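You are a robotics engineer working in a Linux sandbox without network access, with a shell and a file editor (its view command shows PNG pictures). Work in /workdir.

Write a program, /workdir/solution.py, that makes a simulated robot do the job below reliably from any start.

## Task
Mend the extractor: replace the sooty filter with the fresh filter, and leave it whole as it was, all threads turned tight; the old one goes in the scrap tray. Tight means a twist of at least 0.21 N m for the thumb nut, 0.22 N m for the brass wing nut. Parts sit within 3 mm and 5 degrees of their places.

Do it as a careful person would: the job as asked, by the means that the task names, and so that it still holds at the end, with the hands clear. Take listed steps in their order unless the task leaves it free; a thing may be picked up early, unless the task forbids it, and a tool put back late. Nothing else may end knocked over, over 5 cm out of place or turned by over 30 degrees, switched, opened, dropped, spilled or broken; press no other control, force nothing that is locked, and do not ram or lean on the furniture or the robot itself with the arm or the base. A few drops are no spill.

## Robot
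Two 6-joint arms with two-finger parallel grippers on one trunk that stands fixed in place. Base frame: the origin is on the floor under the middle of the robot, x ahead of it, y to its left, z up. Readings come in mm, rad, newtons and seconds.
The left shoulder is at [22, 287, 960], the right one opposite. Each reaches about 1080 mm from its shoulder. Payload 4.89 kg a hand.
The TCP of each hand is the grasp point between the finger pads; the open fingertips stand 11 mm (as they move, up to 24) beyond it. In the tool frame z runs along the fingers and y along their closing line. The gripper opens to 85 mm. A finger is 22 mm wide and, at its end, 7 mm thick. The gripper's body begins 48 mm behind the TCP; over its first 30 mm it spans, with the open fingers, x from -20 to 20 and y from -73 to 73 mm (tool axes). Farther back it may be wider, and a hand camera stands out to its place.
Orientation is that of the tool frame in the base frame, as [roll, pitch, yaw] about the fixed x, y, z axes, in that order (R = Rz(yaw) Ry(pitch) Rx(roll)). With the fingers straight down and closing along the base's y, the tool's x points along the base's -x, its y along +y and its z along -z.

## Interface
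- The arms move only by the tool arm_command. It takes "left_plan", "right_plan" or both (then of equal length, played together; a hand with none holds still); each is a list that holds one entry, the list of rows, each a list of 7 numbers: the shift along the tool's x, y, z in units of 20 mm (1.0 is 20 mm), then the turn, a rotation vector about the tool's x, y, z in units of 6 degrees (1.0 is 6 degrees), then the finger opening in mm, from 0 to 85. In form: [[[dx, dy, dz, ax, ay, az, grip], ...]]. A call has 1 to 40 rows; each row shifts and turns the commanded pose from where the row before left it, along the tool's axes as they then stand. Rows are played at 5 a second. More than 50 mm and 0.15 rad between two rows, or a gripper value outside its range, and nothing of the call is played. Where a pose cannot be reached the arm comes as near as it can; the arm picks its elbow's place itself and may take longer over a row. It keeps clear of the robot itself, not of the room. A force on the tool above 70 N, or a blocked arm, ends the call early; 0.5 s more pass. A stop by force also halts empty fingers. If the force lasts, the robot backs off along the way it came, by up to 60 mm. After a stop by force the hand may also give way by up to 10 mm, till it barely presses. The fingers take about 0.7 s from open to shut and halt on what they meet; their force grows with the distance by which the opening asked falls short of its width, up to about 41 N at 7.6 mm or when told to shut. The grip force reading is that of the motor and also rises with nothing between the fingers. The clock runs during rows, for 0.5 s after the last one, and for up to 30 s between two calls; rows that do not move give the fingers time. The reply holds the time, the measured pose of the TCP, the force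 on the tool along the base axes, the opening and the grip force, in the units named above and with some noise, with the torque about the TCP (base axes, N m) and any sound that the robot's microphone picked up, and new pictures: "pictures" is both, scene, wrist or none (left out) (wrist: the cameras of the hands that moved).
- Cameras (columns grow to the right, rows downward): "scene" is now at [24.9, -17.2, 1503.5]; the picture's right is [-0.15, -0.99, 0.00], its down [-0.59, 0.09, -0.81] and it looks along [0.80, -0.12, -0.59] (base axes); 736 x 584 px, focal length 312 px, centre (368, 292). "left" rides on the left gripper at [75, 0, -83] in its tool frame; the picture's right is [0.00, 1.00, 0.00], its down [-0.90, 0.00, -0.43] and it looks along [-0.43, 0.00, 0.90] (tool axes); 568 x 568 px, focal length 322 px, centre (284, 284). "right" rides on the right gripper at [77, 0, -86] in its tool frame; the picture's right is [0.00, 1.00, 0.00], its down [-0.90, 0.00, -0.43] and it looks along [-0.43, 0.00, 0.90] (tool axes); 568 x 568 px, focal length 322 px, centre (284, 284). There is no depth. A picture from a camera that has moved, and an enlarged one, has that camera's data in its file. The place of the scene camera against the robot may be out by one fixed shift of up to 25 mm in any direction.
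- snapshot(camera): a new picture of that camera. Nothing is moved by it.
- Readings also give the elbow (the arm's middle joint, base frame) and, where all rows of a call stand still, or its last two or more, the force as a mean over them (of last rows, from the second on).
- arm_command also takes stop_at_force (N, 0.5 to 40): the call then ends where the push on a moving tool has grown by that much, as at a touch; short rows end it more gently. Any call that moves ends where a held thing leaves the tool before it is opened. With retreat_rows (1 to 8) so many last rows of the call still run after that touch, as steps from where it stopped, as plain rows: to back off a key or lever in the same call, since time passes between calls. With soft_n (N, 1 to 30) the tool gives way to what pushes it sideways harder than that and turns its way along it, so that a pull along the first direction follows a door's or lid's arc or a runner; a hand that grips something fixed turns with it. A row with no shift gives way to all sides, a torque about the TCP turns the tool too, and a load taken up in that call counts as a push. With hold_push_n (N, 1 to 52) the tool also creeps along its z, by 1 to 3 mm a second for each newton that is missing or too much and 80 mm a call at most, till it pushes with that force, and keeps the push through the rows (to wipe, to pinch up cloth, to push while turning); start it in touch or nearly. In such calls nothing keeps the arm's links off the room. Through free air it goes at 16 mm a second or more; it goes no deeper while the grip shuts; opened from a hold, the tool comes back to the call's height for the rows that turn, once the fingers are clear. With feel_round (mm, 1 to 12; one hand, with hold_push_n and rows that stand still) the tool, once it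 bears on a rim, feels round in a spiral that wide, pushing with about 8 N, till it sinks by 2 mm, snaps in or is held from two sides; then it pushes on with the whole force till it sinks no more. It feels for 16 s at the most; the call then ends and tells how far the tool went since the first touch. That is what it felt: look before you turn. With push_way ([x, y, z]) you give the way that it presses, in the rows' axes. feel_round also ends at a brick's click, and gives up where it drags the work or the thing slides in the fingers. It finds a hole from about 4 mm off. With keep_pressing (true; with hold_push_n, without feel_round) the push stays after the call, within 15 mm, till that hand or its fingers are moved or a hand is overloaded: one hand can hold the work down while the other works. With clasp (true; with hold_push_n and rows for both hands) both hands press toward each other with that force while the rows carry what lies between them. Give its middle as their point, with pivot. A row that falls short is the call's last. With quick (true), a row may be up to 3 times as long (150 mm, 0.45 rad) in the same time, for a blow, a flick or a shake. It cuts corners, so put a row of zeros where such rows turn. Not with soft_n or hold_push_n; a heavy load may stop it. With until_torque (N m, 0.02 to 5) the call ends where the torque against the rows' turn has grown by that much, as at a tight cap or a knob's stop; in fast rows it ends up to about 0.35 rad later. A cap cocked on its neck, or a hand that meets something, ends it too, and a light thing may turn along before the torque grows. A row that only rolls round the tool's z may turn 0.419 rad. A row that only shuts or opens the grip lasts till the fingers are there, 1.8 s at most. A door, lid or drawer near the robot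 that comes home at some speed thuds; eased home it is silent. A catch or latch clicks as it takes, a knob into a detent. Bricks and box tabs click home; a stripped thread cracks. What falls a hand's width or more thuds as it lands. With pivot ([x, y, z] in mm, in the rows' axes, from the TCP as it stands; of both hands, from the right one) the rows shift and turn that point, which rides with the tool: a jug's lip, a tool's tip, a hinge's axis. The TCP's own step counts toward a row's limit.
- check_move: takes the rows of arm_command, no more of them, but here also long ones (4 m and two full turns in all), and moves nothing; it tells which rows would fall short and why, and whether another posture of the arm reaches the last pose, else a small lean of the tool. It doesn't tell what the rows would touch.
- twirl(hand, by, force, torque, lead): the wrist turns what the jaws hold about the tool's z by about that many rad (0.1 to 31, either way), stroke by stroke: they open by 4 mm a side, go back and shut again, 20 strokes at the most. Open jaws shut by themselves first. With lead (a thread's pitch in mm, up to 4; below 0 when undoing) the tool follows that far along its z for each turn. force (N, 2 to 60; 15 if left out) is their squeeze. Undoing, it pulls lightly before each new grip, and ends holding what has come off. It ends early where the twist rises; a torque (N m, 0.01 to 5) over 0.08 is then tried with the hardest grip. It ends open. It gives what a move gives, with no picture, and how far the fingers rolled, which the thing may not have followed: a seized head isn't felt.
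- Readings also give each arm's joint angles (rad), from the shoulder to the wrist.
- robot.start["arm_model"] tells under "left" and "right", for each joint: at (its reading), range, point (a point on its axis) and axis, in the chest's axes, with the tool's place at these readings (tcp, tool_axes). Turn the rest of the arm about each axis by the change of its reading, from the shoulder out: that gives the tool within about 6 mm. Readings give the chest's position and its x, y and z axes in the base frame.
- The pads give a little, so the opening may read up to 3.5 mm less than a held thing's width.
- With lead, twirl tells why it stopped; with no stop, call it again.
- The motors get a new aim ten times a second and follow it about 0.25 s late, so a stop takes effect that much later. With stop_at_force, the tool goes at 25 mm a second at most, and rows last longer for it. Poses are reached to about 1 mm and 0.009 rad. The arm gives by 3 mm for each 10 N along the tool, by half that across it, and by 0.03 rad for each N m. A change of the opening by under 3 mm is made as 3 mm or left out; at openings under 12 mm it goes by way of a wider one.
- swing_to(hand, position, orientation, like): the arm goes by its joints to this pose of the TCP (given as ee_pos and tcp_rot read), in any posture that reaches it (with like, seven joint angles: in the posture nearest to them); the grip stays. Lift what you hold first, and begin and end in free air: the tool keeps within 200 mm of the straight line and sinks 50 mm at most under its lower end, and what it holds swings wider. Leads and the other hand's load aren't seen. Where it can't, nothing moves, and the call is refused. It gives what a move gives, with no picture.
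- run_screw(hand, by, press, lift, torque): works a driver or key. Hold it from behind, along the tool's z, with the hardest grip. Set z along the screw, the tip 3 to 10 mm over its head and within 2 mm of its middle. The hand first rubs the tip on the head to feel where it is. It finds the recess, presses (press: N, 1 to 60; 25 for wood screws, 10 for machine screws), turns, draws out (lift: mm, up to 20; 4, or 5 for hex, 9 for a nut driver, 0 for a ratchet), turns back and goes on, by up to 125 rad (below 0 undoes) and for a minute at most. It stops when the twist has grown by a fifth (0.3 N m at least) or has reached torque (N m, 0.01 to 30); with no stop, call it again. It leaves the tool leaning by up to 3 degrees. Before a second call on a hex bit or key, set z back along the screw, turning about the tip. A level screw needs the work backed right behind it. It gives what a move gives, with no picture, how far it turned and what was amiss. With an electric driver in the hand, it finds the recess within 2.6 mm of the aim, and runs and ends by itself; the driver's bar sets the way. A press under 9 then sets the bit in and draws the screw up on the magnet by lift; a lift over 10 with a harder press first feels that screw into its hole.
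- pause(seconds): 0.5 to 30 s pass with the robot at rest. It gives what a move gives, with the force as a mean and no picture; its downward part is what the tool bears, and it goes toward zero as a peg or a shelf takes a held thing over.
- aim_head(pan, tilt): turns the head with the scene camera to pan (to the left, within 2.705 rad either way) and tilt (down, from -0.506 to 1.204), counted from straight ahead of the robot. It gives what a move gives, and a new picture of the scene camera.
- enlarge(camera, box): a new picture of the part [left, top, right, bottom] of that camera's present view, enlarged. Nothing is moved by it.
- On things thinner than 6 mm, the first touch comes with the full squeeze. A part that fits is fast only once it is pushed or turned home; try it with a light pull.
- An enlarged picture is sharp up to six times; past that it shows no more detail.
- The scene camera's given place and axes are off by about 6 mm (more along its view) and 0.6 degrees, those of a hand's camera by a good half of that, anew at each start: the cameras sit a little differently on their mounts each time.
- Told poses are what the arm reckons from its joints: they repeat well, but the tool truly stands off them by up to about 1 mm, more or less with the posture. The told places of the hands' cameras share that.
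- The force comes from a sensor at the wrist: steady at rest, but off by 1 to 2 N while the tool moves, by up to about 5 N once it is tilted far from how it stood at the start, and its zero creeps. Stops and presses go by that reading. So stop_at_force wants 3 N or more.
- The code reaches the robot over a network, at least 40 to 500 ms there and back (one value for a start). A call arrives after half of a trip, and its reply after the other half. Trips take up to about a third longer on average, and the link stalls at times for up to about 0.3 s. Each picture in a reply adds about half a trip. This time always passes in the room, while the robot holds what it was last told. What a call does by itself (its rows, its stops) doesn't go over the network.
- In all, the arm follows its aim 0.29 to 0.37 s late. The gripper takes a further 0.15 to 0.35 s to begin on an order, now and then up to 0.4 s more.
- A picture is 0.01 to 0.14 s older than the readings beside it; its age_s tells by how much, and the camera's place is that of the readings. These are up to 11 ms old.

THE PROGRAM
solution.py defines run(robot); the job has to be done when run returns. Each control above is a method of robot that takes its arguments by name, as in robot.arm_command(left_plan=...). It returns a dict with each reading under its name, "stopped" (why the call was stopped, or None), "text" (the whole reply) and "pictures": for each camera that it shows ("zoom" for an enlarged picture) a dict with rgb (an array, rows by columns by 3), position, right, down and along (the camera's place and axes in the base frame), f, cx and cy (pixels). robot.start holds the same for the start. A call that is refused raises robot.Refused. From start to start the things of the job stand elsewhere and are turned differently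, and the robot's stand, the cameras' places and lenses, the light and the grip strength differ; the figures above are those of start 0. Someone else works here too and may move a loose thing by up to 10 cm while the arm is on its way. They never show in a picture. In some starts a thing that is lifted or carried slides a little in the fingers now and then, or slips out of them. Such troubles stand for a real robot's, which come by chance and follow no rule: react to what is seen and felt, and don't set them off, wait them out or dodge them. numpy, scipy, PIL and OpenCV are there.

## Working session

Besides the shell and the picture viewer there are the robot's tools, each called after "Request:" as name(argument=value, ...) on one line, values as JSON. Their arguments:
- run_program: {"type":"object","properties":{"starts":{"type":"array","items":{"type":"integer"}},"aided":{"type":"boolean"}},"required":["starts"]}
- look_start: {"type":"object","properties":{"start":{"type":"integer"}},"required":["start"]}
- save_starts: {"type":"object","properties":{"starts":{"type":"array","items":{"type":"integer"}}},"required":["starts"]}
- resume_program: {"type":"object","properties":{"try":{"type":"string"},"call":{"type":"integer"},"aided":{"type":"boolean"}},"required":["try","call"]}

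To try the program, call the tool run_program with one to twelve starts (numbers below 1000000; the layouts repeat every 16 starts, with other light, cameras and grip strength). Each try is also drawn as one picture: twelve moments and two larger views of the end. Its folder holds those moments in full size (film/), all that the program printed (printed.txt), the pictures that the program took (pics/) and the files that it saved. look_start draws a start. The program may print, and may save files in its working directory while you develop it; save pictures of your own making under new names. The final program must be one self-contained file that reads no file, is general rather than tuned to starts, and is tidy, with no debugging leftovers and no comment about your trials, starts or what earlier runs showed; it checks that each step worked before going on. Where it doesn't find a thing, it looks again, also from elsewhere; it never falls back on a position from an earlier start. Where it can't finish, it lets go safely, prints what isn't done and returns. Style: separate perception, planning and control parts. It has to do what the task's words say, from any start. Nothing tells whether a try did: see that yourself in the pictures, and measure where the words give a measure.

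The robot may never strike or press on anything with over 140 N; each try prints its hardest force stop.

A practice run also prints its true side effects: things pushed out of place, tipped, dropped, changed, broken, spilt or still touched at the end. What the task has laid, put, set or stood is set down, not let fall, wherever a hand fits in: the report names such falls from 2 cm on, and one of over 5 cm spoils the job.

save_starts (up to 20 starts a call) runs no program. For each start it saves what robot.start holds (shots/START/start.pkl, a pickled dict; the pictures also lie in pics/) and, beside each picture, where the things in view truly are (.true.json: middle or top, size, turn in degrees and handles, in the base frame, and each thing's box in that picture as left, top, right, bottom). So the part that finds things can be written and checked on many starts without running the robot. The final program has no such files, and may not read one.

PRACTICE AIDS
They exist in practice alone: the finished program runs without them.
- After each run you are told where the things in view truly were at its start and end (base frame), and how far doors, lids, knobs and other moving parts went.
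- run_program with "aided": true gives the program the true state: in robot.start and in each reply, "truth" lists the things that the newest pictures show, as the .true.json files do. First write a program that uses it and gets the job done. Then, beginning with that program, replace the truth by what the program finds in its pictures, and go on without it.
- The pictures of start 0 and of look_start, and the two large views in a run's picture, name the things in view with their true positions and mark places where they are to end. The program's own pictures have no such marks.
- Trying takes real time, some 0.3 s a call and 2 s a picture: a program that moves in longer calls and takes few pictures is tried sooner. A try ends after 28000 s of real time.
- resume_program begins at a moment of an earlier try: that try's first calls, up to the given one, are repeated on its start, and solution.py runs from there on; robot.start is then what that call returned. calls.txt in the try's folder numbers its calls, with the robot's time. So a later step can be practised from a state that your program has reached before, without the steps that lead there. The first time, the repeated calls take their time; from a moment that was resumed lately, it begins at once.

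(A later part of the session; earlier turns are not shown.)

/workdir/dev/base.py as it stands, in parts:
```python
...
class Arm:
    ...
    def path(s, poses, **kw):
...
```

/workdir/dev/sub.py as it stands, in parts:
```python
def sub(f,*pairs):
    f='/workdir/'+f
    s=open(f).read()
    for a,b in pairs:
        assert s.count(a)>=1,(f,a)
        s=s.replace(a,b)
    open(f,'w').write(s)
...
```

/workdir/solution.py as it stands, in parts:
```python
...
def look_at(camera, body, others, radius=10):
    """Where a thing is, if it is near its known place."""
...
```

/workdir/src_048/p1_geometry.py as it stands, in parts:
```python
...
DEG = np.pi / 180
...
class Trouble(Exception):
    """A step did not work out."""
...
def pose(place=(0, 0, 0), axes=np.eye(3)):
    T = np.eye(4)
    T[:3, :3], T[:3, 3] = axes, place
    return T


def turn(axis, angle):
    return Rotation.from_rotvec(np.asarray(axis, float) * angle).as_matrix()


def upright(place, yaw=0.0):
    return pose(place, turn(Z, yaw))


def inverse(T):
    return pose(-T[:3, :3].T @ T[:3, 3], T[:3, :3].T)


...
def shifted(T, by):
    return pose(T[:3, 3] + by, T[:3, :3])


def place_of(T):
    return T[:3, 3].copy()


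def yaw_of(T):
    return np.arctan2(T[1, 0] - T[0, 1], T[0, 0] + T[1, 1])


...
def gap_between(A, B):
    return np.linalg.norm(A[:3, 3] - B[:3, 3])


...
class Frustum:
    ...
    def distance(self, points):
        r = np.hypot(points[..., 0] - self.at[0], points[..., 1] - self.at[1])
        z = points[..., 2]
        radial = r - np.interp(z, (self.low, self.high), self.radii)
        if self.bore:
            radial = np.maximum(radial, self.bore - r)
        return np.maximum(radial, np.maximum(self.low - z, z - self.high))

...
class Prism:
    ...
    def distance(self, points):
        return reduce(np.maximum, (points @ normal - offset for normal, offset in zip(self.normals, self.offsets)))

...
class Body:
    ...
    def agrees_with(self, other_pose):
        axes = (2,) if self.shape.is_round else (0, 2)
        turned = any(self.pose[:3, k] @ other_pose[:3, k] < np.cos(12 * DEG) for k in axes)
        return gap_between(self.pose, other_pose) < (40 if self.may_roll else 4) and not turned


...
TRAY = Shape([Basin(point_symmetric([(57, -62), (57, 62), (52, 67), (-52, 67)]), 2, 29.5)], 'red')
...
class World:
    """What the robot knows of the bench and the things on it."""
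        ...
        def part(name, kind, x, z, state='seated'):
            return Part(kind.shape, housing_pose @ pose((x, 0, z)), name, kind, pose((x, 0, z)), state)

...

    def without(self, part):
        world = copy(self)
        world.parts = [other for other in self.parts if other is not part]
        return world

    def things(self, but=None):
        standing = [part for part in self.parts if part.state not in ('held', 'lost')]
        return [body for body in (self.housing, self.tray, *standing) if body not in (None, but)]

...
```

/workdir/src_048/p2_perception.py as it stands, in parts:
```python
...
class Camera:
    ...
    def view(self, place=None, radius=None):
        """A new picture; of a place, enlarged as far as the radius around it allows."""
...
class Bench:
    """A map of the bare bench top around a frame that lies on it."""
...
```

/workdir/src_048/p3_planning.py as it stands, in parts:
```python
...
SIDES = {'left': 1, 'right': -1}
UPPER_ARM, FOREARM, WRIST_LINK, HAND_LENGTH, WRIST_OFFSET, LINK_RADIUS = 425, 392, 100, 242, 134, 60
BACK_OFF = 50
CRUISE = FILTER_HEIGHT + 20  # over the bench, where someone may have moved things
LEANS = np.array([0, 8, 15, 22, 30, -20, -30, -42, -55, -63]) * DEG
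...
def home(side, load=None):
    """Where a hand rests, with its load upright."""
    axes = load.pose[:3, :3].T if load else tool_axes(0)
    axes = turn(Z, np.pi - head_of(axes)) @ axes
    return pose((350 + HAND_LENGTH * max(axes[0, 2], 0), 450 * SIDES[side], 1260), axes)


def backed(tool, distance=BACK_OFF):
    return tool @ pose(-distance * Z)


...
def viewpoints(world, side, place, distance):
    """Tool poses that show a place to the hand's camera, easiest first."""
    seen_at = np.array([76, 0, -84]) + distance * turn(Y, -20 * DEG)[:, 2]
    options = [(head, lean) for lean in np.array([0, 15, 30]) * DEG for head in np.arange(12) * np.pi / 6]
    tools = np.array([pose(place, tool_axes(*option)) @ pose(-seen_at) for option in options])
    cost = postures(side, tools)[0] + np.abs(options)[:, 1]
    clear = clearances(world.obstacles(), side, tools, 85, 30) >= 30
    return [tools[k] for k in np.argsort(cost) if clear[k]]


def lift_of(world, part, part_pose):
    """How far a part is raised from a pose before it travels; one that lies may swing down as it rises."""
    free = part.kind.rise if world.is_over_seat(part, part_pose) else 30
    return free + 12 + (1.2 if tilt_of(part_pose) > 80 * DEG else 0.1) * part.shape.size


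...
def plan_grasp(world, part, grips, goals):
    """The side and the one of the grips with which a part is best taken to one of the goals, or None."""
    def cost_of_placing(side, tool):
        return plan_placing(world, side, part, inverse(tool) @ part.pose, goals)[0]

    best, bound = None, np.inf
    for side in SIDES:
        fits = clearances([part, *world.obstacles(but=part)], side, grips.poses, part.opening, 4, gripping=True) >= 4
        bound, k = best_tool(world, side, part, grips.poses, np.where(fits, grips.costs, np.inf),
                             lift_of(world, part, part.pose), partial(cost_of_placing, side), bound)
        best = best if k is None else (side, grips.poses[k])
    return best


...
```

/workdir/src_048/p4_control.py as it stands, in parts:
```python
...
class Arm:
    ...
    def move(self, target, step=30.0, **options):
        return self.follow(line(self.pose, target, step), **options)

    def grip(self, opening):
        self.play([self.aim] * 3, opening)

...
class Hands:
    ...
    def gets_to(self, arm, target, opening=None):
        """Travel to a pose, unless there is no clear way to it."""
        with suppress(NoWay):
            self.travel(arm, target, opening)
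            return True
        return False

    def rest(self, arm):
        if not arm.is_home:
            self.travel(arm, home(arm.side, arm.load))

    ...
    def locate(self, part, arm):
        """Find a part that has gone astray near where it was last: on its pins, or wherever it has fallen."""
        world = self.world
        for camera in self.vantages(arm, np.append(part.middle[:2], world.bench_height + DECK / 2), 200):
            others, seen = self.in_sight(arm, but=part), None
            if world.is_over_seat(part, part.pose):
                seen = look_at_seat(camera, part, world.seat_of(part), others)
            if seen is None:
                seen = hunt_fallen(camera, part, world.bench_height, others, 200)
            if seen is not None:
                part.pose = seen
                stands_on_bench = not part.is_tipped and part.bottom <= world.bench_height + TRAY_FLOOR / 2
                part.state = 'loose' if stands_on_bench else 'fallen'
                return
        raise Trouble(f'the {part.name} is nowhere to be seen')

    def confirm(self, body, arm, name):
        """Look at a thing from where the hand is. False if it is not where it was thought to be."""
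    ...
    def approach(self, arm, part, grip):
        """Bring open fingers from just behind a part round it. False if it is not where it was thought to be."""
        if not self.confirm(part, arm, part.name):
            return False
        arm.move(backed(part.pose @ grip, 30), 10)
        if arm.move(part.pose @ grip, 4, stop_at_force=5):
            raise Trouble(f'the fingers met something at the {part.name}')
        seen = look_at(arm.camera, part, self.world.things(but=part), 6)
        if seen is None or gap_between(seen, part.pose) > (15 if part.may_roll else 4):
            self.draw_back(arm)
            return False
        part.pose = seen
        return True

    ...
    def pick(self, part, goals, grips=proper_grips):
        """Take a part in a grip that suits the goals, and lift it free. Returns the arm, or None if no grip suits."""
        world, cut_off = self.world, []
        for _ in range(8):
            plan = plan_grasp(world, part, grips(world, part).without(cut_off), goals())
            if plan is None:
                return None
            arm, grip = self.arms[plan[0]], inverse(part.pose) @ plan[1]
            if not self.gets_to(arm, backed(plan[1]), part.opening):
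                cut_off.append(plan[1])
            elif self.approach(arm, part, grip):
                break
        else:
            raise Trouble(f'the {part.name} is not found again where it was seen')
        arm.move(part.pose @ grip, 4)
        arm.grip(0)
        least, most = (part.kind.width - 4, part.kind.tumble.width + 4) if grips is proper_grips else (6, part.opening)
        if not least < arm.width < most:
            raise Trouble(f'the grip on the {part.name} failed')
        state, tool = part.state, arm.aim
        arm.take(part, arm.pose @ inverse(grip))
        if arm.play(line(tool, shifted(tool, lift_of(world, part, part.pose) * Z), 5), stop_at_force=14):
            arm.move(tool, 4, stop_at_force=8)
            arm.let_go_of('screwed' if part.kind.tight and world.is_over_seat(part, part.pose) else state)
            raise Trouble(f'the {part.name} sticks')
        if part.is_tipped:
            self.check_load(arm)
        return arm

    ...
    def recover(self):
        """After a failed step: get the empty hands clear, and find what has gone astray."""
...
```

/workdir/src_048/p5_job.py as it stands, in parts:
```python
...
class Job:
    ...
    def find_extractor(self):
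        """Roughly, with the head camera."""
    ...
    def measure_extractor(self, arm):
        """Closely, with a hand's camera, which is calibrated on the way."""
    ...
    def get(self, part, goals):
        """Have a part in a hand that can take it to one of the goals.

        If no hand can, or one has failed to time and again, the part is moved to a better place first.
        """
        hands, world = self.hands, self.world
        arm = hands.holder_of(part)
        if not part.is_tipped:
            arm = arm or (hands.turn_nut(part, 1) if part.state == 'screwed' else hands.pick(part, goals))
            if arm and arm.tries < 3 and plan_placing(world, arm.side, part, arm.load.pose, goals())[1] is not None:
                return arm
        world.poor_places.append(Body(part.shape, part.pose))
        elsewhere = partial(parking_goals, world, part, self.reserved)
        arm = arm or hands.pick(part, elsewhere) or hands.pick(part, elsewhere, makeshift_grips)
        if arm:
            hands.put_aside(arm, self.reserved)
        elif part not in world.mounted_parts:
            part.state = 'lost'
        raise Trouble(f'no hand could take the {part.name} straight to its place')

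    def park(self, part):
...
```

View /tmp/a.png

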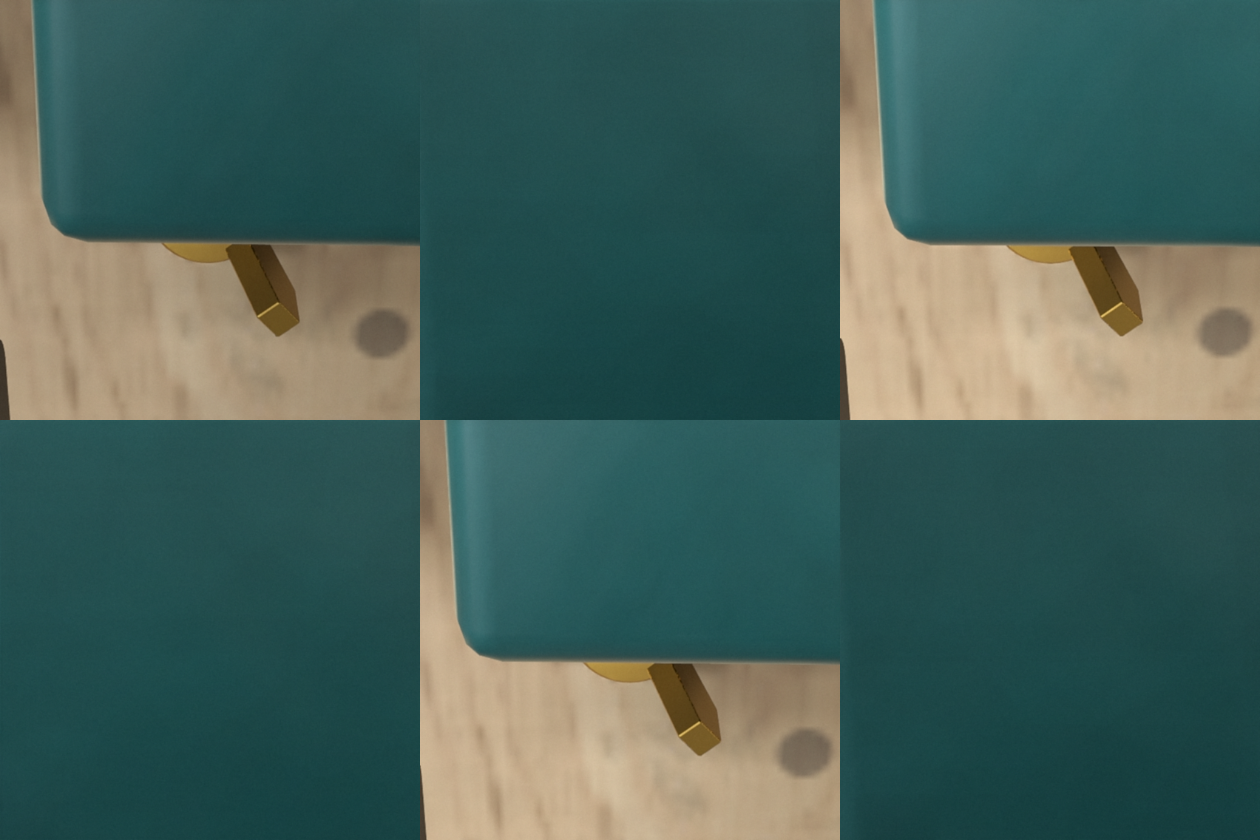

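```bash
cd /workdir; cp solution.py /workdir/dev/final_049.py; python - <<'EOF'
import sys; sys.path.insert(0,'dev')
from sub import sub
sub('src/p3_planning.py',
("""BACK_OFF = 50
""","""HAND_CAMERA = np.array([76, 0, -84])
BACK_OFF = 50
"""),
("""    seen_at = np.array([76, 0, -84]) + distance * turn(Y, -20 * DEG)[:, 2]
""","""    seen_at = HAND_CAMERA + distance * turn(Y, -20 * DEG)[:, 2]
"""),
("""def lift_of(world, part, part_pose):
""","""def is_hidden(world, part, tools):
    \"\"\"For tool poses: whether other things stand between the hand's camera and a part that is off the extractor.\"\"\"
    rays = tools[..., :3, :3] @ HAND_CAMERA + tools[..., :3, 3] - part.middle
    far = np.linalg.norm(rays, axis=-1, keepdims=True)
    sight = part.middle + rays / far * np.linspace(part.shape.size, far, 20)
    gaps = reduce(np.minimum, (body.distance(sight) for body in world.things(but=part))).min(0)
    return (gaps < 2) & (part not in world.mounted_parts)


def lift_of(world, part, part_pose):
"""),
("""    best, bound = None, np.inf
    for side in SIDES:
        fits =""","""    best, bound, costs = None, np.inf, grips.costs + 2 * is_hidden(world, part, grips.poses)
    for side in SIDES:
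        fits ="""),
("np.where(fits, grips.costs, np.inf),","np.where(fits, costs, np.inf),"),
)
sub('src/p4_control.py',
("""        if not self.confirm(part, arm, part.name):
            return False
        arm.move(backed(part.pose @ grip, 30), 10)
        if arm.move(part.pose @ grip, 4, stop_at_force=5):
            raise Trouble(f'the fingers met something at the {part.name}')
        seen = look_at(arm.camera, part, self.world.things(but=part), 6)
        if seen is None or gap_between(seen, part.pose) > (15 if part.may_roll else 4):
""","""        world = self.world
        if not is_hidden(world, part, arm.pose) and not self.confirm(part, arm, part.name):
            return False
        arm.move(backed(part.pose @ grip, 30), 10)
        if arm.move(part.pose @ grip, 4, stop_at_force=5):
            raise world.lose(part, f'the fingers met something at the {part.name}')
        seen = part.pose if is_hidden(world, part, arm.pose) else look_at(arm.camera, part, world.things(but=part), 6)
        if seen is None or gap_between(seen, part.pose) > (15 if part.may_roll else 4):
"""),
("""            arm, grip = self.arms[plan[0]], inverse(part.pose) @ plan[1]
            if not self.gets_to(arm, backed(plan[1]), part.opening):
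                cut_off.append(plan[1])
            elif self.approach(arm, part, grip):
                break
        else:
""","""            arm, grip = self.arms[plan[0]], inverse(part.pose) @ plan[1]
            if self.gets_to(arm, backed(plan[1]), part.opening) and self.approach(arm, part, grip):
                break
            if part.agrees_with(plan[1] @ inverse(grip)):
                cut_off.append(plan[1])
        else:
"""),
("""            raise Trouble(f'the grip on the {part.name} failed')
        state, tool""","""            raise world.lose(part, f'the grip on the {part.name} failed')
        state, tool"""),
)
sub('src/p1_geometry.py',
("""    def without(self, part):
""","""    def lose(self, part, why):
        \"\"\"Note that a part has to be sought again, unless it is on the extractor. Returns the trouble to raise.\"\"\"
        part.state = part.state if part in self.mounted_parts else 'lost'
        return Trouble(why)

    def without(self, part):
"""))
sub('src/p5_job.py',
("""        elif part not in world.mounted_parts:
            part.state = 'lost'
        raise Trouble(f'no hand could take the {part.name} straight to its place')
""","""            raise Trouble(f'the {part.name} had to be moved to a better place first')
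        raise world.lose(part, f'no hand can take the {part.name} to its place')
"""))
EOF
cat dev/misplace.py dev/inject.py | head -120; cat build.sh
```

```text
# make the program believe that each loose thing is elsewhere, as if someone had moved it
_RNG = np.random.default_rng()
def _mis(s, step, part):
    w = s.world
    body = w.tray if step.__name__ == 'scrap' else part if part.state == 'loose' else None
    if body is None: return
    for _ in range(300):
        T = swung(shifted(body.pose, _RNG.uniform(12, 100) * turn(Z, _RNG.uniform(0, 7))[:, 0]), place_of(body.pose), _RNG.uniform(-.4, .4))
        pts = apply(T, body.shape.skin); ab = apply(inverse(w.housing.pose), pts)
        if ab[:, 1].min() > -258 and ab[:, 0].min() > -330 and ab[:, 0].max() < 370 and ab[:, 1].max() < 100 and all(o.distance(pts).min() > 30 for o in [*w.things(but=body), *w.zones()]):
            _log('DROPPED (believed moved)', getattr(body, 'name', 'tray'), (T - body.pose)[:2, 3]); body.pose = T; return
_wrap(Job, 'insist', _mis)
print = lambda *a, **k: _print(*a, **k) if 'file' in k or str(a[0])[:3] in ('END', 'CRA', 'Sto') else _log('>>>', *a)

# let held parts fall on purpose, somewhere on their way
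_RNG = np.random.default_rng()
_take = Arm.take
def _take2(s, part, T):
    _take(s, part, T)
    key = (part.name, _S.get('step'))
    s.fall = None
    if key not in _S.setdefault('fell', set()) and _RNG.random() < _CHANCE.get(part.name.split()[-2 if 'nut' in part.name else -1], 0):
        _S['fell'].add(key); s.fall = _RNG.uniform(5, 110) if _RNG.random() < 0.4 else _RNG.uniform(110, 600)
Arm.take = _take2
_play = Arm.play
def _play2(s, poses, opening=None, **o):
    if s.part and getattr(s, 'fall', None) is not None:
        last = s.aim
        for k, T in enumerate(poses):
            s.fall -= gap_between(last, T); last = T
            if s.fall <= 0 or o.get('stop_at_force') == 4 and _RNG.random() < 0.2:
                s.fall = None
                r = _play(s, poses[:k + 1], opening, **o)
                if r: return r
                part = s.let_go_of('lost'); w = s.last_opening
                _play(s, [s.aim] * 2, min(85, round(s.width) + 12)); s.last_opening = w
                _log('DROPPED', part.name, _d(part.pose), 'ab', apply(inverse(_S['world'].housing.pose), place_of(part.pose)).round())
                raise Trouble('dropped ' + part.name)
    return _play(s, poses, opening, **o)
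Arm.play = _play2
_wrap(Job, 'insist', lambda s, step, p: _S.update(step=step.__name__, world=s.world))
print = lambda *a, **k: _print(*a, **k) if 'file' in k or str(a[0])[:3] in ('END', 'CRA', 'Sto') else _log('>>>', *a)
#!/bin/bash
cd /workdir
if [ "$1" = final ]; then cat src/p*.py > solution.py; else cat src/p*.py dev/hooks.py $@ > solution.py; fi
python -m py_compile solution.py && wc -l solution.py
```

```bash
cd /workdir; cat > dev/resume_last.py <<'EOF'

# resume with the extractor closed and one wing nut astray
_init=Job.__init__
def _jinit(s,robot):
    st=dict(robot.pause(seconds=0.5)); st['pictures']={c:robot.snapshot(camera=c)['pictures'][c] for c in('left','right','scene')}
    robot.start=st; _init(s,robot)
Job.__init__=_jinit
def _survey(s):
    hands=s.hands
    for arm in hands.arms.values():
        arm.grip(85); arm.move(shifted(arm.pose,(1260-arm.pose[2,3])*Z)); arm.move(home(arm.side))
    rough=s.find_extractor(); world=s.world=hands.world=World(rough)
    for arm in hands.arms.values():
        s.measure_extractor(arm); hands.rest(arm)
    frame=world.housing.pose
    hands.scene.shift=hands.scene.shift+place_of(frame)-place_of(rough)
    world.bench=Bench(hands.scene.view(place_of(frame),480),frame)
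    world.tray=Body(TRAY,upright((*_TRAY,frame[2,3]),yaw_of(frame)))
    world.old_filter.pose,world.old_filter.state=shifted(world.tray.pose,4*Z),'loose'
    world.new_filter.state='seated'
    world.wing_nuts[0].state='lost'
    hands.recover()
Job.survey=_survey
_ps=Job.plan_steps
Job.plan_steps=lambda s:_ps(s)[11:]
EOF
(echo "_TRAY=(546,185)"; cat dev/resume_last.py) > /tmp/resume.py; ./build.sh /tmp/resume.py
```

```text
2071 solution.py
```

Request:
resume_program(try="049_start401", call=667)

```text
start 401: the program ran to its end; ended at 2034 s after 173 calls; force stops 0; side effects: none; picture: runs/050_start401/film.png
truly, at the start (base frame, mm): fresh filter middle [642.0, -129.0, 942.0], turned -119.0 degrees; intake cowl middle [698.0, 33.0, 1062.0], turned -45.0 degrees; brass wing nut middle [639.0, 92.0, 990.0], turned -45.0 degrees; brass wing nut middle [757.0, -26.0, 990.0], turned -45.0 degrees; fume scrap top [546.0, 185.0, 904.0], turned -45.0 degrees; scrap tray middle [546.0, 185.0, 915.0], turned -45.0 degrees; extractor housing middle [698.0, 33.0, 995.0], turned -45.0 degrees
truly, at the end (base frame, mm): intake cowl middle [697.0, 33.0, 1062.0], turned -45.0 degrees; brass wing nut middle [639.0, 92.0, 990.0], turned -34.0 degrees; brass wing nut middle [756.0, -26.0, 990.0], turned 123.0 degrees; sooty filter middle [546.0, 186.0, 946.0], turned -49.0 degrees; fume scrap top [546.0, 185.0, 904.0], turned -45.0 degrees
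truly, parts that move: left workbench drawer slides from 0 (shut) to 415 (open) mm: 0 at the start, 0 to 0 on the way, 0 at the end; right workbench drawer slides from 0 (shut) to 415 (open) mm: 0 at the start, 0 to 0 on the way, 0 at the end
The right wing nut is tight: it bore 0.41 N m.
The filter is replaced and the extractor is closed.
END real 1340 pics 49
```

```bash
cd /workdir; cut -c1-170 runs/050_start401/log.txt | grep -v "look_at_wings\|stroke" | head -70
```

```text
1651.8 #9    !! right hand out of reach, approached as far as the arm can: row 3 (row 3: joint 3 at its end (1 is at the shoulder); short by 8.0 mm and 0.0 rad)
1657.2 #12    hunt<find_extractor intake cowl p5 sup 0.85 [688.4  36.3 916.9] y-45 t0 no truth
1668.6 #13 travel left [ 596.9   89.1 1266.5] h150 l15 off 2.8
1668.6 #14    calibrate<measure_extractor pads p6 sup 0.83 [-1.2 -0.9 10.6] y0 t0 
1668.6 #16    hunt<measure_extractor intake cowl p8 sup 0.83 [696.5  33.9 900.5] y-45 t0 no truth
1677.7 #17 travel left [ 350.  450. 1260.] h180 l-0 off 1.4
1682.3 #18 travel right [ 605.1  -18.9 1250.1] h210 l15 off 1.3
1682.3 #19    calibrate<measure_extractor pads p9 sup 0.87 [1.8 2.1 1.3] y0 t0 
1682.3 #21    hunt<measure_extractor intake cowl p11 sup 0.81 [698.5  34.8 899.4] y-45 t0 no truth
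1692.1 #22 travel right [ 350. -450. 1260.] h180 l-0 off 0.9
1692.1 #24    look_at_seat<locate brass wing nut p13 sup 0.21 [755.1 -20.6 993.4] y-75 t2 no truth
1698.9 #26 travel right [ 670.4  -74.2 1154.4] h210 l15 off 2.2
1698.9 #27    look_at_seat<locate brass wing nut p15 sup 0.23 [756.7 -30.1 985.5] y8 t1 no truth
1698.9 #29 LOCATED right wing nut loose p17 [757.2 -96.4 899.4] y-6 t0 ab [135. -50.  10.] none 0.79 0.39 0.34 0.42 0.36 0.45
1698.9 #29 === tighten right wing nut real 1046
1724.0 #30 travel right [ 781.3 -104.2  975.5] h342 l22 off 0.9
1724.0 #31    look_at<confirm brass wing nut p18 sup 0.82 [755.7 -97.1 900.9] y-6 t0 no truth
1729.0 #34    look_at<approach brass wing nut p19 sup 0.85 [756.7 -97.1 901.6] y-6 t0 no truth
1742.5 #38 travel right [ 761.4  -29.1 1037.2] h313 l22 off 0.7
1742.5 #39    sighting<look_at_load brass wing nut p20 sup 0.82 [ 755.2  -23.3 1006.9] y-34 t1 no truth
1742.5 #39    sighting<look_at_load brass wing nut p20 sup 0.82 [ 755.1  -23.2 1006.8] y-34 t1 no truth
1742.5 #39    sighting<look_at_load brass wing nut p20 sup 0.82 [ 755.1  -23.2 1006.8] y-34 t1 no truth
1745.7 #41    look_at<put_on extractor housing p21 sup 0.86 [695.7  35.1 899.8] y-45 t0 no truth
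1750.9 #44 lower -> 15.8 lat [-0.  -0.3] w 16.4
1754.1 #45   press [ 1.4 -0.8 -6.7] [-0.7 -0.8  6.2]
1754.1 #45 FEEL moved [ 1.4 -0.8 -6.7] w 16.0
1758.6 #48    look_at<release brass wing nut p22 sup 0.80 [754.7 -24.9 987.8] y-28 t0 no truth
1762.3 #49 travel right [ 760.6  -43.1 1065.5] h288 l15 off 0.9
1762.3 #50    look_at<confirm brass wing nut p23 sup 0.83 [755.  -25.  987.9] y-28 t0 no truth
1767.5 #53    look_at<approach brass wing nut p24 sup 0.84 [755.2 -24.9 988.1] y-29 t0 no truth
1769.5 #54 window right start 352 W 96 [ 757.6  -30.9 1017.8] h288 l15
2023.9 #169     nips 15:7 19:35 23:40 27:31 31:29 35:19 39:18 43:17 47:9 51:4 55:6 59:-3 63:3 67:35 71:41 75:47 -> 0.41
2029.0 #172 >>> The right wing nut is tight: it bore 0.41 N m.
2029.0 #172 >>> The filter is replaced and the extractor is closed.
2034.4 #173 travel right [ 350. -450. 1260.] h180 l-0 off 1.4
2034.4 #173 >>> END real 1340 pics 49
```

```bash
cd /workdir; grep -l "slipped" runs/0[34]*/printed.txt | sed 's/runs\///; s/\/printed.txt//' | tr '\n' ' '; cp -r src src_050; ./build.sh
```

```text
034_start1 035_start4 037_start1 044_start212 044_start219 044_start227 045_start306 045_start310 046_start308 046_start311 049_start401 049_start405 049_start407 049_start410 2045 solution.py
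```

Request:
run_program(starts=[401,405,407,410,212,219,227,306,310,308,311,4], aided=false)

```text
start 401: the program ran to its end; ended at 1821 s after 752 calls; force stops 0; side effects: none; picture: runs/051_start401/film.png
truly, at the start (base frame, mm): fresh filter middle [642.0, -129.0, 942.0], turned -119.0 degrees; intake cowl middle [698.0, 33.0, 1062.0], turned -45.0 degrees; brass wing nut middle [639.0, 92.0, 990.0], turned -45.0 degrees; brass wing nut middle [757.0, -26.0, 990.0], turned -45.0 degrees; fume scrap top [546.0, 185.0, 904.0], turned -45.0 degrees; scrap tray middle [546.0, 185.0, 915.0], turned -45.0 degrees; extractor housing middle [698.0, 33.0, 995.0], turned -45.0 degrees
truly, at the end (base frame, mm): fresh filter middle [697.0, 34.0, 1018.0], turned -90.0 degrees; intake cowl middle [696.0, 33.0, 1062.0], turned -45.0 degrees; brass wing nut middle [639.0, 92.0, 990.0], turned -22.0 degrees; brass wing nut middle [756.0, -26.0, 990.0], turned -48.0 degrees; sooty filter middle [548.0, 185.0, 946.0], turned -45.0 degrees; fume scrap top [546.0, 185.0, 904.0], turned -45.0 degrees
truly, parts that move: left workbench drawer slides from 0 (shut) to 415 (open) mm: 0 at the start, 0 to 0 on the way, 0 at the end
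Trying again: the fresh filter slipped out of the fingers.
The thumb nut is tight: it bore 0.39 N m.
The left wing nut is tight: it bore 0.41 N m.
The right wing nut is tight: it bore 0.44 N m.
The filter is replaced and the extractor is closed.
END real 1728 pics 169

start 405: the program ran to its end; ended at 1689 s after 761 calls; force stops 0; side effects: none; picture: runs/051_start405/film.png
truly, at the start (base frame, mm): fresh filter middle [539.0, -130.0, 942.0], turned -59.0 degrees; intake cowl middle [698.0, -38.0, 1062.0], turned -45.0 degrees; brass wing nut middle [639.0, 21.0, 990.0], turned -45.0 degrees; brass wing nut middle [757.0, -96.0, 990.0], turned -45.0 degrees; fume scrap top [571.0, 92.0, 904.0], turned 137.0 degrees; scrap tray middle [571.0, 92.0, 915.0], turned 137.0 degrees; extractor housing middle [698.0, -38.0, 995.0], turned -45.0 degrees
truly, at the end (base frame, mm): fresh filter middle [697.0, -38.0, 1018.0], turned -60.0 degrees; intake cowl middle [696.0, -38.0, 1062.0], turned -45.0 degrees; brass wing nut middle [639.0, 21.0, 990.0], turned -40.0 degrees; brass wing nut middle [756.0, -97.0, 990.0], turned -51.0 degrees; sooty filter middle [573.0, 92.0, 946.0], turned -26.0 degrees; fume scrap top [571.0, 92.0, 904.0], turned 137.0 degrees
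truly, parts that move: left workbench drawer slides from 0 (shut) to 415 (open) mm: 0 at the start, 0 to 0 on the way, 0 at the end
Trying again: the thumb nut slipped out of the fingers.
The thumb nut is tight: it bore 0.38 N m.
The left wing nut is tight: it bore 0.43 N m.
The right wing nut is tight: it bore 0.42 N m.
The filter is replaced and the extractor is closed.
END real 1680 pics 168

start 407: the program ran to its end; ended at 2850 s after 794 calls; force stops 0; side effects: none; picture: runs/051_start407/film.png
truly, at the start (base frame, mm): fresh filter middle [742.0, -46.0, 942.0], turned -119.0 degrees; intake cowl middle [769.0, 104.0, 1062.0], turned -45.0 degrees; brass wing nut middle [710.0, 163.0, 990.0], turned -45.0 degrees; brass wing nut middle [827.0, 45.0, 990.0], turned -45.0 degrees; fume scrap top [617.0, 256.0, 904.0], turned -45.0 degrees
truly, at the end (base frame, mm): fresh filter middle [768.0, 104.0, 1018.0], turned -115.0 degrees; filter lid middle [768.0, 104.0, 1069.0], turned -63.0 degrees; intake cowl middle [486.0, 103.0, 986.0], turned -45.0 degrees; thumb nut middle [533.0, 68.0, 921.0], turned 84.0 degrees; brass wing nut middle [642.0, 49.0, 910.0], turned -12.0 degrees; brass wing nut middle [813.0, -165.0, 910.0], turned 75.0 degrees; sooty filter middle [615.0, 258.0, 946.0], turned -31.0 degrees; fume scrap top [617.0, 256.0, 904.0], turned -45.0 degrees
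truly, parts that move: left workbench drawer slides from 0 (shut) to 415 (open) mm: 0 at the start, 0 to 0 on the way, 0 at the end
Trying again: the left wing nut slipped out of the fingers.
Trying again: the fresh filter slipped out of the fingers.
Trying again: the thumb nut slipped out of the fingers.
Trying again: the thumb nut is not found again where it was seen.
Trying again: the thumb nut is not found again where it was seen.
Trying again: the thumb nut is not found again where it was seen.
Trying again: the thumb nut is not found again where it was seen.
Trying again: the thumb nut is not found again where it was seen.
Trying again: the thumb nut is not found again where it was seen.
Trying again: the thumb nut is not found again where it was seen.
Trying again: the thumb nut is not found again where it was seen.
Stopped: the thumb nut is not found again where it was seen. Not done: tighten the thumb nut, fit the cowl, tighten the left wing nut, tighten the right wing nut.
END real 3109 pics 347

start 410: the program ran to its end; ended at 3251 s after 426 calls; force stops 0; side effects: fume cowl on the floor; picture: runs/051_start410/film.png
truly, at the start (base frame, mm): fresh filter middle [574.0, -89.0, 942.0], turned 145.0 degrees; intake cowl middle [663.0, -2.0, 1062.0], turned -45.0 degrees; brass wing nut middle [604.0, 57.0, 990.0], turned -45.0 degrees; brass wing nut middle [721.0, -61.0, 990.0], turned -45.0 degrees; fume scrap top [511.0, 150.0, 904.0], turned -45.0 degrees; scrap tray middle [511.0, 150.0, 915.0], turned -45.0 degrees; leaflet middle [737.0, 283.0, 1020.0], turned -45.0 degrees; extractor housing middle [663.0, -2.0, 995.0], turned -45.0 degrees
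truly, at the end (base frame, mm): fresh filter middle [574.0, -89.0, 942.0], turned 145.0 degrees; filter lid middle [662.0, -2.0, 1069.0], turned -45.0 degrees; intake cowl middle [-38.0, -1111.0, 47.0], turned -33.0 degrees; thumb nut middle [662.0, -2.0, 1086.0], turned -45.0 degrees; brass wing nut middle [353.0, 26.0, 910.0], turned -15.0 degrees; brass wing nut middle [437.0, -3.0, 910.0], turned -135.0 degrees; sooty filter middle [662.0, -2.0, 1018.0], turned -45.0 degrees; fume scrap top [511.0, 150.0, 904.0], turned -45.0 degrees
truly, parts that move: left workbench drawer slides from 0 (shut) to 415 (open) mm: 0 at the start, 0 to 0 on the way, 0 at the end
Trying again: the cowl slipped out of the fingers.
Trying again: the cowl is nowhere to be seen.
Trying again: the cowl is nowhere to be seen.
Trying again: the cowl is nowhere to be seen.
Trying again: the cowl is nowhere to be seen.
Trying again: the cowl is nowhere to be seen.
Trying again: the cowl is nowhere to be seen.
Trying again: the cowl is nowhere to be seen.
Trying again: the cowl is nowhere to be seen.
Stopped: the cowl is nowhere to be seen. Not done: park the cowl, park the thumb nut, park the lid, scrap the sooty filter, fit the fresh filter, fit the lid, tighten the thumb nut, fit the cowl, tighten the left wing nut, tighten the right wing nut.
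END real 4468 pics 185

start 212: the program ran to its end; ended at 2356 s after 1094 calls; force stops 0; side effects: none; picture: runs/051_start212/film.png
truly, at the start (base frame, mm): fresh filter middle [680.0, -147.0, 942.0], turned 133.0 degrees; intake cowl middle [769.0, 33.0, 1062.0], turned -45.0 degrees; brass wing nut middle [710.0, 92.0, 990.0], turned -45.0 degrees; brass wing nut middle [827.0, -26.0, 990.0], turned -45.0 degrees; fume scrap top [617.0, 185.0, 904.0], turned -45.0 degrees; scrap tray middle [617.0, 185.0, 915.0], turned -45.0 degrees
truly, at the end (base frame, mm): fresh filter middle [767.0, 31.0, 1018.0], turned 147.0 degrees; intake cowl middle [767.0, 31.0, 1062.0], turned -46.0 degrees; brass wing nut middle [710.0, 91.0, 990.0], turned -50.0 degrees; brass wing nut middle [826.0, -28.0, 990.0], turned 99.0 degrees; sooty filter middle [618.0, 186.0, 946.0], turned -46.0 degrees; fume scrap top [617.0, 185.0, 904.0], turned -45.0 degrees
truly, parts that move: left workbench drawer slides from 0 (shut) to 415 (open) mm: 0 at the start, 0 to 0 on the way, 0 at the end
The thumb nut is tight: it bore 0.38 N m.
The left wing nut is tight: it bore 0.40 N m.
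The right wing nut is tight: it bore 0.42 N m.
The filter is replaced and the extractor is closed.
END real 2333 pics 218

start 219: the program ran to its end; ended at 2180 s after 851 calls; force stops 0; side effects: none; picture: runs/051_start219/film.png
truly, at the start (base frame, mm): fresh filter middle [838.0, -162.0, 942.0], turned -118.0 degrees; intake cowl middle [769.0, 33.0, 1062.0], turned -45.0 degrees; brass wing nut middle [710.0, 92.0, 990.0], turned -45.0 degrees; brass wing nut middle [827.0, -26.0, 990.0], turned -45.0 degrees; fume scrap top [617.0, 185.0, 904.0], turned -45.0 degrees; scrap tray middle [617.0, 185.0, 915.0], turned -45.0 degrees
truly, at the end (base frame, mm): intake cowl middle [768.0, 32.0, 1062.0], turned -46.0 degrees; brass wing nut middle [711.0, 91.0, 990.0], turned -34.0 degrees; brass wing nut middle [827.0, -28.0, 990.0], turned 99.0 degrees; sooty filter middle [615.0, 187.0, 946.0], turned -46.0 degrees; fume scrap top [617.0, 185.0, 904.0], turned -45.0 degrees
truly, parts that move: left workbench drawer slides from 0 (shut) to 415 (open) mm: 0 at the start, 0 to 0 on the way, 0 at the end
Trying again: the lid slipped out of the fingers.
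The thumb nut is tight: it bore 0.40 N m.
The left wing nut is tight: it bore 0.41 N m.
The right wing nut is tight: it bore 0.42 N m.
The filter is replaced and the extractor is closed.
END real 2078 pics 189

start 227: the program ran to its end; ended at 2491 s after 885 calls; force stops 0; side effects: none; picture: runs/051_start227/film.png
truly, at the start (base frame, mm): fresh filter middle [813.0, -158.0, 942.0], turned -70.0 degrees; intake cowl middle [769.0, 33.0, 1062.0], turned -45.0 degrees; brass wing nut middle [710.0, 92.0, 990.0], turned -45.0 degrees; brass wing nut middle [827.0, -26.0, 990.0], turned -45.0 degrees; fume scrap top [617.0, 185.0, 904.0], turned -45.0 degrees; scrap tray middle [617.0, 185.0, 915.0], turned -45.0 degrees
truly, at the end (base frame, mm): fresh filter middle [768.0, 32.0, 1018.0], turned -55.0 degrees; intake cowl middle [768.0, 32.0, 1062.0], turned -46.0 degrees; brass wing nut middle [711.0, 90.0, 990.0], turned -34.0 degrees; brass wing nut middle [827.0, -28.0, 990.0], turned -85.0 degrees; sooty filter middle [618.0, 186.0, 946.0], turned -48.0 degrees; fume scrap top [617.0, 185.0, 904.0], turned -45.0 degrees
truly, parts that move: left workbench drawer slides from 0 (shut) to 415 (open) mm: 0 at the start, 0 to 0 on the way, 0 at the end
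The thumb nut is tight: it bore 0.40 N m.
The left wing nut is tight: it bore 0.42 N m.
The right wing nut is tight: it bore 0.46 N m.
The filter is replaced and the extractor is closed.
END real 2241 pics 192

start 306: the program ran to its end; ended at 1823 s after 714 calls; force stops 0; side effects: none; picture: runs/051_start306/film.png
truly, at the start (base frame, mm): fresh filter middle [526.0, -155.0, 942.0], turned 43.0 degrees; intake cowl middle [627.0, 33.0, 1062.0], turned -45.0 degrees; brass wing nut middle [569.0, 92.0, 990.0], turned -45.0 degrees; brass wing nut middle [686.0, -25.0, 990.0], turned -45.0 degrees; fume scrap top [475.0, 185.0, 904.0], turned -45.0 degrees; extractor housing middle [627.0, 33.0, 995.0], turned -45.0 degrees; scrap tray middle [475.0, 185.0, 915.0], turned -45.0 degrees
truly, at the end (base frame, mm): fresh filter middle [627.0, 32.0, 1018.0], turned 57.0 degrees; intake cowl middle [627.0, 32.0, 1062.0], turned -46.0 degrees; brass wing nut middle [568.0, 92.0, 990.0], turned -36.0 degrees; brass wing nut middle [685.0, -27.0, 990.0], turned -38.0 degrees; sooty filter middle [474.0, 186.0, 946.0], turned -27.0 degrees; fume scrap top [475.0, 185.0, 904.0], turned -45.0 degrees
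truly, parts that move: left workbench drawer slides from 0 (shut) to 415 (open) mm: 0 at the start, 0 to 0 on the way, 0 at the end
The thumb nut is tight: it bore 0.38 N m.
The left wing nut is tight: it bore 0.42 N m.
The right wing nut is tight: it bore 0.44 N m.
The filter is replaced and the extractor is closed.
END real 1716 pics 154

start 310: the program ran to its end; ended at 1909 s after 770 calls; force stops 0; side effects: none; picture: runs/051_start310/film.png
truly, at the start (base frame, mm): fresh filter middle [641.0, -198.0, 942.0], turned -143.0 degrees; intake cowl middle [698.0, -38.0, 1062.0], turned -45.0 degrees; brass wing nut middle [639.0, 21.0, 990.0], turned -45.0 degrees; brass wing nut middle [757.0, -96.0, 990.0], turned -45.0 degrees; fume scrap top [546.0, 114.0, 904.0], turned -45.0 degrees; extractor housing middle [698.0, -38.0, 995.0], turned -45.0 degrees
truly, at the end (base frame, mm): fresh filter middle [697.0, -37.0, 1018.0], turned -143.0 degrees; intake cowl middle [697.0, -37.0, 1062.0], turned -45.0 degrees; brass wing nut middle [639.0, 21.0, 990.0], turned -32.0 degrees; brass wing nut middle [756.0, -97.0, 990.0], turned -53.0 degrees; sooty filter middle [544.0, 116.0, 946.0], turned -30.0 degrees; fume scrap top [546.0, 114.0, 904.0], turned -45.0 degrees
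truly, parts that move: left workbench drawer slides from 0 (shut) to 415 (open) mm: 0 at the start, 0 to 0 on the way, 0 at the end
Trying again: the lid slipped out of the fingers.
The thumb nut is tight: it bore 0.36 N m.
The left wing nut is tight: it bore 0.46 N m.
The right wing nut is tight: it bore 0.48 N m.
The filter is replaced and the extractor is closed.
END real 1815 pics 169

start 308: the program ran to its end; ended at 2202 s after 868 calls; force stops 0; side effects: none; picture: runs/051_start308/film.png
truly, at the start (base frame, mm): fresh filter middle [680.0, -147.0, 942.0], turned 133.0 degrees; intake cowl middle [769.0, 33.0, 1062.0], turned -45.0 degrees; brass wing nut middle [710.0, 92.0, 990.0], turned -45.0 degrees; brass wing nut middle [827.0, -26.0, 990.0], turned -45.0 degrees; fume scrap top [617.0, 185.0, 904.0], turned -45.0 degrees
truly, at the end (base frame, mm): fresh filter middle [767.0, 31.0, 1018.0], turned 147.0 degrees; intake cowl middle [767.0, 31.0, 1062.0], turned -46.0 degrees; brass wing nut middle [710.0, 91.0, 990.0], turned -32.0 degrees; brass wing nut middle [826.0, -29.0, 990.0], turned 102.0 degrees; sooty filter middle [618.0, 187.0, 946.0], turned -47.0 degrees; fume scrap top [617.0, 185.0, 904.0], turned -45.0 degrees
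truly, parts that move: left workbench drawer slides from 0 (shut) to 415 (open) mm: 0 at the start, 0 to 0 on the way, 0 at the end
Trying again: the left wing nut slipped out of the fingers.
The thumb nut is tight: it bore 0.36 N m.
The left wing nut is tight: it bore 0.46 N m.
Trying again: the right wing nut slipped out of the fingers.
Trying again: the right wing nut sticks.
The right wing nut is tight: it bore 0.40 N m.
The filter is replaced and the extractor is closed.
END real 2119 pics 197

start 311: the program ran to its end; ended at 2320 s after 949 calls; force stops 0; side effects: none; picture: runs/051_start311/film.png
truly, at the start (base frame, mm): fresh filter middle [742.0, -46.0, 942.0], turned -119.0 degrees; intake cowl middle [769.0, 104.0, 1062.0], turned -45.0 degrees; brass wing nut middle [710.0, 162.0, 990.0], turned -45.0 degrees; brass wing nut middle [827.0, 45.0, 990.0], turned -45.0 degrees; fume scrap top [617.0, 256.0, 904.0], turned -45.0 degrees
truly, at the end (base frame, mm): fresh filter middle [766.0, 101.0, 1018.0], turned -116.0 degrees; intake cowl middle [766.0, 101.0, 1062.0], turned -47.0 degrees; brass wing nut middle [710.0, 162.0, 990.0], turned -18.0 degrees; brass wing nut middle [824.0, 41.0, 990.0], turned 82.0 degrees; sooty filter middle [615.0, 257.0, 946.0], turned -28.0 degrees; fume scrap top [617.0, 256.0, 904.0], turned -45.0 degrees
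truly, parts that move: left workbench drawer slides from 0 (shut) to 415 (open) mm: 0 at the start, 0 to 0 on the way, 0 at the end
Trying again: the right wing nut does not come off.
Trying again: the fresh filter slipped out of the fingers.
The thumb nut is tight: it bore 0.37 N m.
The left wing nut is tight: it bore 0.46 N m.
The right wing nut is tight: it bore 0.47 N m.
The filter is replaced and the extractor is closed.
END real 2202 pics 213

start 4: the program ran to its end; ended at 2189 s after 937 calls; force stops 0; side effects: none; picture: runs/051_start4/film.png
truly, at the start (base frame, mm): fresh filter middle [680.0, -147.0, 942.0], turned 133.0 degrees; intake cowl middle [769.0, 33.0, 1062.0], turned -45.0 degrees; brass wing nut middle [710.0, 92.0, 990.0], turned -45.0 degrees; brass wing nut middle [827.0, -26.0, 990.0], turned -45.0 degrees; fume scrap top [617.0, 185.0, 904.0], turned -45.0 degrees
truly, at the end (base frame, mm): fresh filter middle [767.0, 32.0, 1018.0], turned 171.0 degrees; intake cowl middle [767.0, 32.0, 1062.0], turned -45.0 degrees; brass wing nut middle [710.0, 91.0, 990.0], turned -40.0 degrees; brass wing nut middle [826.0, -28.0, 991.0], turned 32.0 degrees; sooty filter middle [616.0, 185.0, 946.0], turned -47.0 degrees; fume scrap top [617.0, 185.0, 904.0], turned -45.0 degrees
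truly, parts that move: left workbench drawer slides from 0 (shut) to 415 (open) mm: 0 at the start, 0 to 0 on the way, 0 at the end
Trying again: the fresh filter slipped out of the fingers.
Trying again: the thumb nut slipped out of the fingers.
Trying again: the thumb nut slipped out of the fingers.
The thumb nut is tight: it bore 0.38 N m.
The left wing nut is tight: it bore 0.43 N m.
The right wing nut is tight: it bore 0.33 N m.
The filter is replaced and the extractor is closed.
END real 2141 pics 200
```

```bash
cd /workdir; awk '/=== tighten right wing/{f=1} f' runs/051_start4/log.txt | cut -c1-175 | (head -16; echo ...; tail -32)
```

```text
1709.3 #702 === tighten right wing nut real 1690
1719.0 #703 travel left [ 350.  450. 1260.] h180 l-0 off 2.4
1725.2 #704 travel right [ 813.7 -305.3  973.6] h243 l30 off 3.5
1725.2 #705    look_at<confirm brass wing nut p160 sup 0.83 [ 828.7 -273.8  901.1] y75 t0 no truth
1729.9 #708    look_at<approach brass wing nut p161 sup 0.85 [ 828.7 -273.7  901.1] y75 t0 no truth
1742.7 #712 travel right [ 830.7  -33.3 1038.7] h288 l30 off 1.6
1742.7 #713    sighting<look_at_load brass wing nut p162 sup 0.85 [ 826.3  -24.8 1009.3] y121 t1 no truth
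1742.7 #713    sighting<look_at_load brass wing nut p162 sup 0.85 [ 826.3  -24.8 1009.3] y121 t1 no truth
1742.7 #713    sighting<look_at_load brass wing nut p162 sup 0.85 [ 826.3  -24.7 1009.3] y121 t1 no truth
1745.3 #715    look_at<put_on extractor housing p163 sup 0.86 [765.7  34.7 900.6] y-45 t0 no truth
1750.3 #718 lower -> 13.8 lat [-0.   0.2] w 16.3
1753.4 #719   press [-0.4 -0.4 -1.3] [-1.4  1.1  7.8]
1757.0 #720    !! stopped stopped in row 2 (right hand): it sank and bears again, or is held from two sides; the commanded pose is now the measured one
1757.0 #720 FEEL moved [ 1.7 -2.  -6.8] w 16.0
1760.8 #723    look_at<release brass wing nut p164 sup 0.81 [825.5 -24.4 988.1] y127 t0 no truth
1772.5 #725 travel right [ 817.4  -81.7 1034.7] h82 l-63 off 0.3
...
```

```bash
cd /workdir; awk '/=== park cowl/{f=1} f' runs/051_start410/log.txt | cut -c1-175 | head -14; echo; awk '/=== tighten thumb/{f=1} f' runs/051_start407/log.txt | cut -c1-175 | head -40
```

```text
 538.4 #212 === park cowl real 554
 546.0 #213 travel left [ 350.  450. 1260.] h180 l-0 off 1.2
 551.0 #214 travel right [ 643.1  -13.1 1190.9] h210 l22 off 0.5
 551.0 #215    look_at<confirm intake cowl p62 sup 0.77 [662.8  -2.2 977.9] y-45 t0 no truth
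 556.3 #218    look_at<approach intake cowl p63 sup 0.76 [662.7  -2.2 977.7] y-45 t0 no truth
 572.2 #222    !! heard: thud
 572.2 #222    !! stopped stopped in row 18 (right hand): the held thing left the tool; the commanded pose is now the measured one
 572.2 #222 >>> Trying again: the cowl slipped out of the fingers.
 574.6 #223    !! heard: thud, thud
 608.5 #227 travel right [ 648.4 -279.6 1173.5] h180 l-0 off 0.2
 654.5 #231 travel right [ 773.8 -299.7 1173.5] h210 l-0 off 0.9
 689.5 #235 travel right [ 690.9 -145.3 1173.5] h150 l-0 off 0.5
 713.9 #238 travel right [ 551.3 -209.1 1173.5] h180 l-0 off 0.6
 750.5 #241 travel right [ 556.7 -330.  1173.5] h150 l-0 off 0.6

1161.3 #448 === tighten thumb nut real 1075
1166.7 #449 travel left [618.7 -32.8 981.1] h150 l8 off 1.0
1166.7 #450    look_at<confirm thumb nut p119 sup 0.77 [628.3 -37.5 900.7] y-135 t0 no truth
1171.5 #453    look_at<approach thumb nut p120 sup 0.13 [623.3 -39.9 900.6] y-135 t0 no truth
1176.7 #455 travel left [618.2 -37.5 979.6] h180 l8 off 0.4
1176.7 #456    look_at<confirm thumb nut p121 sup 0.11 [632.7 -43.4 900.6] y-135 t0 no truth
1176.7 #458 LOCATED thumb nut loose p123 [ 652.6 -117.   901.9] y0 t0 ab [  76. -238.    9.] none 0.80 0.45 0.56
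1197.4 #459 travel left [ 643.9 -111.9  980.8] h150 l8 off 0.5
1197.4 #460    look_at<confirm thumb nut p124 sup 0.77 [ 654.3 -118.3  900.8] y0 t0 no truth
1202.3 #463    look_at<approach thumb nut p125 sup 0.83 [ 652.5 -118.1  901.5] y0 t0 no truth
1211.9 #467    !! heard: thud
1211.9 #467    !! stopped stopped in row 13 (left hand): the held thing left the tool; the commanded pose is now the measured one
1211.9 #467 >>> Trying again: the thumb nut slipped out of the fingers.
1231.2 #471 travel left [ 657.7   74.8 1175.4] h150 l-0 off 0.4
1231.2 #473 LOCATED thumb nut fallen p128 [533.   70.8 905.5] y0 t0 ab [-141. -191.   13.] none 0.50 0.52 0.44
1249.4 #474 travel left [ 350.  450. 1260.] h180 l-0 off 2.0
1258.0 #475 travel right [560.6  54.8 979.2] h330 l30 off 0.9
1258.0 #476    look_at<confirm thumb nut p129 sup 0.39 [534.3  69.2 905.8] y0 t0 no truth
1258.0 #478 LOCATED thumb nut fallen p131 [501.  -11.  915.8] y-83 t90 ab [ -99. -277.   14.] none 0.39 0.70 0.36
1284.3 #479 travel right [ 350. -450. 1260.] h180 l-0 off 1.4
1291.4 #480 travel left [505.4 -44.9 976.5] h97 l-20 off 2.1
1291.4 #481    look_at<confirm thumb nut p132 sup 0.17 [519.2  -5.1 915. ] y-68 t86 no truth
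1291.4 #483 LOCATED thumb nut fallen p134 [370.8  -2.  916.3] y-85 t91 ab [-197. -363.   14.] none 0.28 0.74 0.28
1311.6 #484 travel left [373.7 -36.  977. ] h95 l-20 off 0.4
1311.6 #485    look_at<confirm thumb nut p135 sup 0.20 [388.9  24.2 915.1] y-101 t79 no truth
1311.6 #487 LOCATED thumb nut fallen p137 [403.1  41.2 916.7] y139 t90 ab [-221. -305.   14.] none 0.34 0.73 0.32
1336.7 #488 travel left [ 350.  450. 1260.] h180 l-0 off 0.8
1345.7 #489 travel right [369.7  70.4 972.8] h319 l-30 off 2.0
1345.7 #490    look_at<confirm thumb nut p138 sup 0.27 [365.4  38.8 915.6] y156 t83 no truth
1345.7 #492 LOCATED thumb nut fallen p140 [301.2  46.3 916.7] y86 t89 ab [-293. -366.   15.] none 0.32 0.76 0.38
1367.4 #493 travel right [302.1  58.3 981.6] h266 l-0 off 0.5
1367.4 #494    look_at<confirm thumb nut p141 sup 0.39 [318.3  66.5 917.1] y94 t91 no truth
1367.4 #496 LOCATED thumb nut fallen p143 [347.2  17.3 916.6] y130 t90 ab [-244. -360.   14.] none 0.37 0.72 0.29
1387.5 #497 travel right [339.5  26.5 981.3] h310 l-0 off 0.8
1387.5 #498    look_at<confirm thumb nut p144 sup 0.22 [314.7   1.3 917.2] y132 t86 no truth
1387.5 #500 LOCATED thumb nut fallen p146 [421.8  18.7 916.8] y151 t90 ab [-192. -309.   15.] none 0.33 0.75 0.37
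1408.9 #501 travel right [383.   40.3 972.9] h331 l-30 off 0.9
1408.9 #502    look_at<confirm thumb nut p147 sup 0.28 [380.1  21.6 915.2] y169 t81 no truth
1408.9 #504 LOCATED thumb nut fallen p149 [414.5  57.2 916.7] y168 t90 ab [-223. -290.   15.] none 0.24 0.52 0.28
1434.4 #505 travel right [ 350. -450. 1260.] h180 l-0 off 1.1
```

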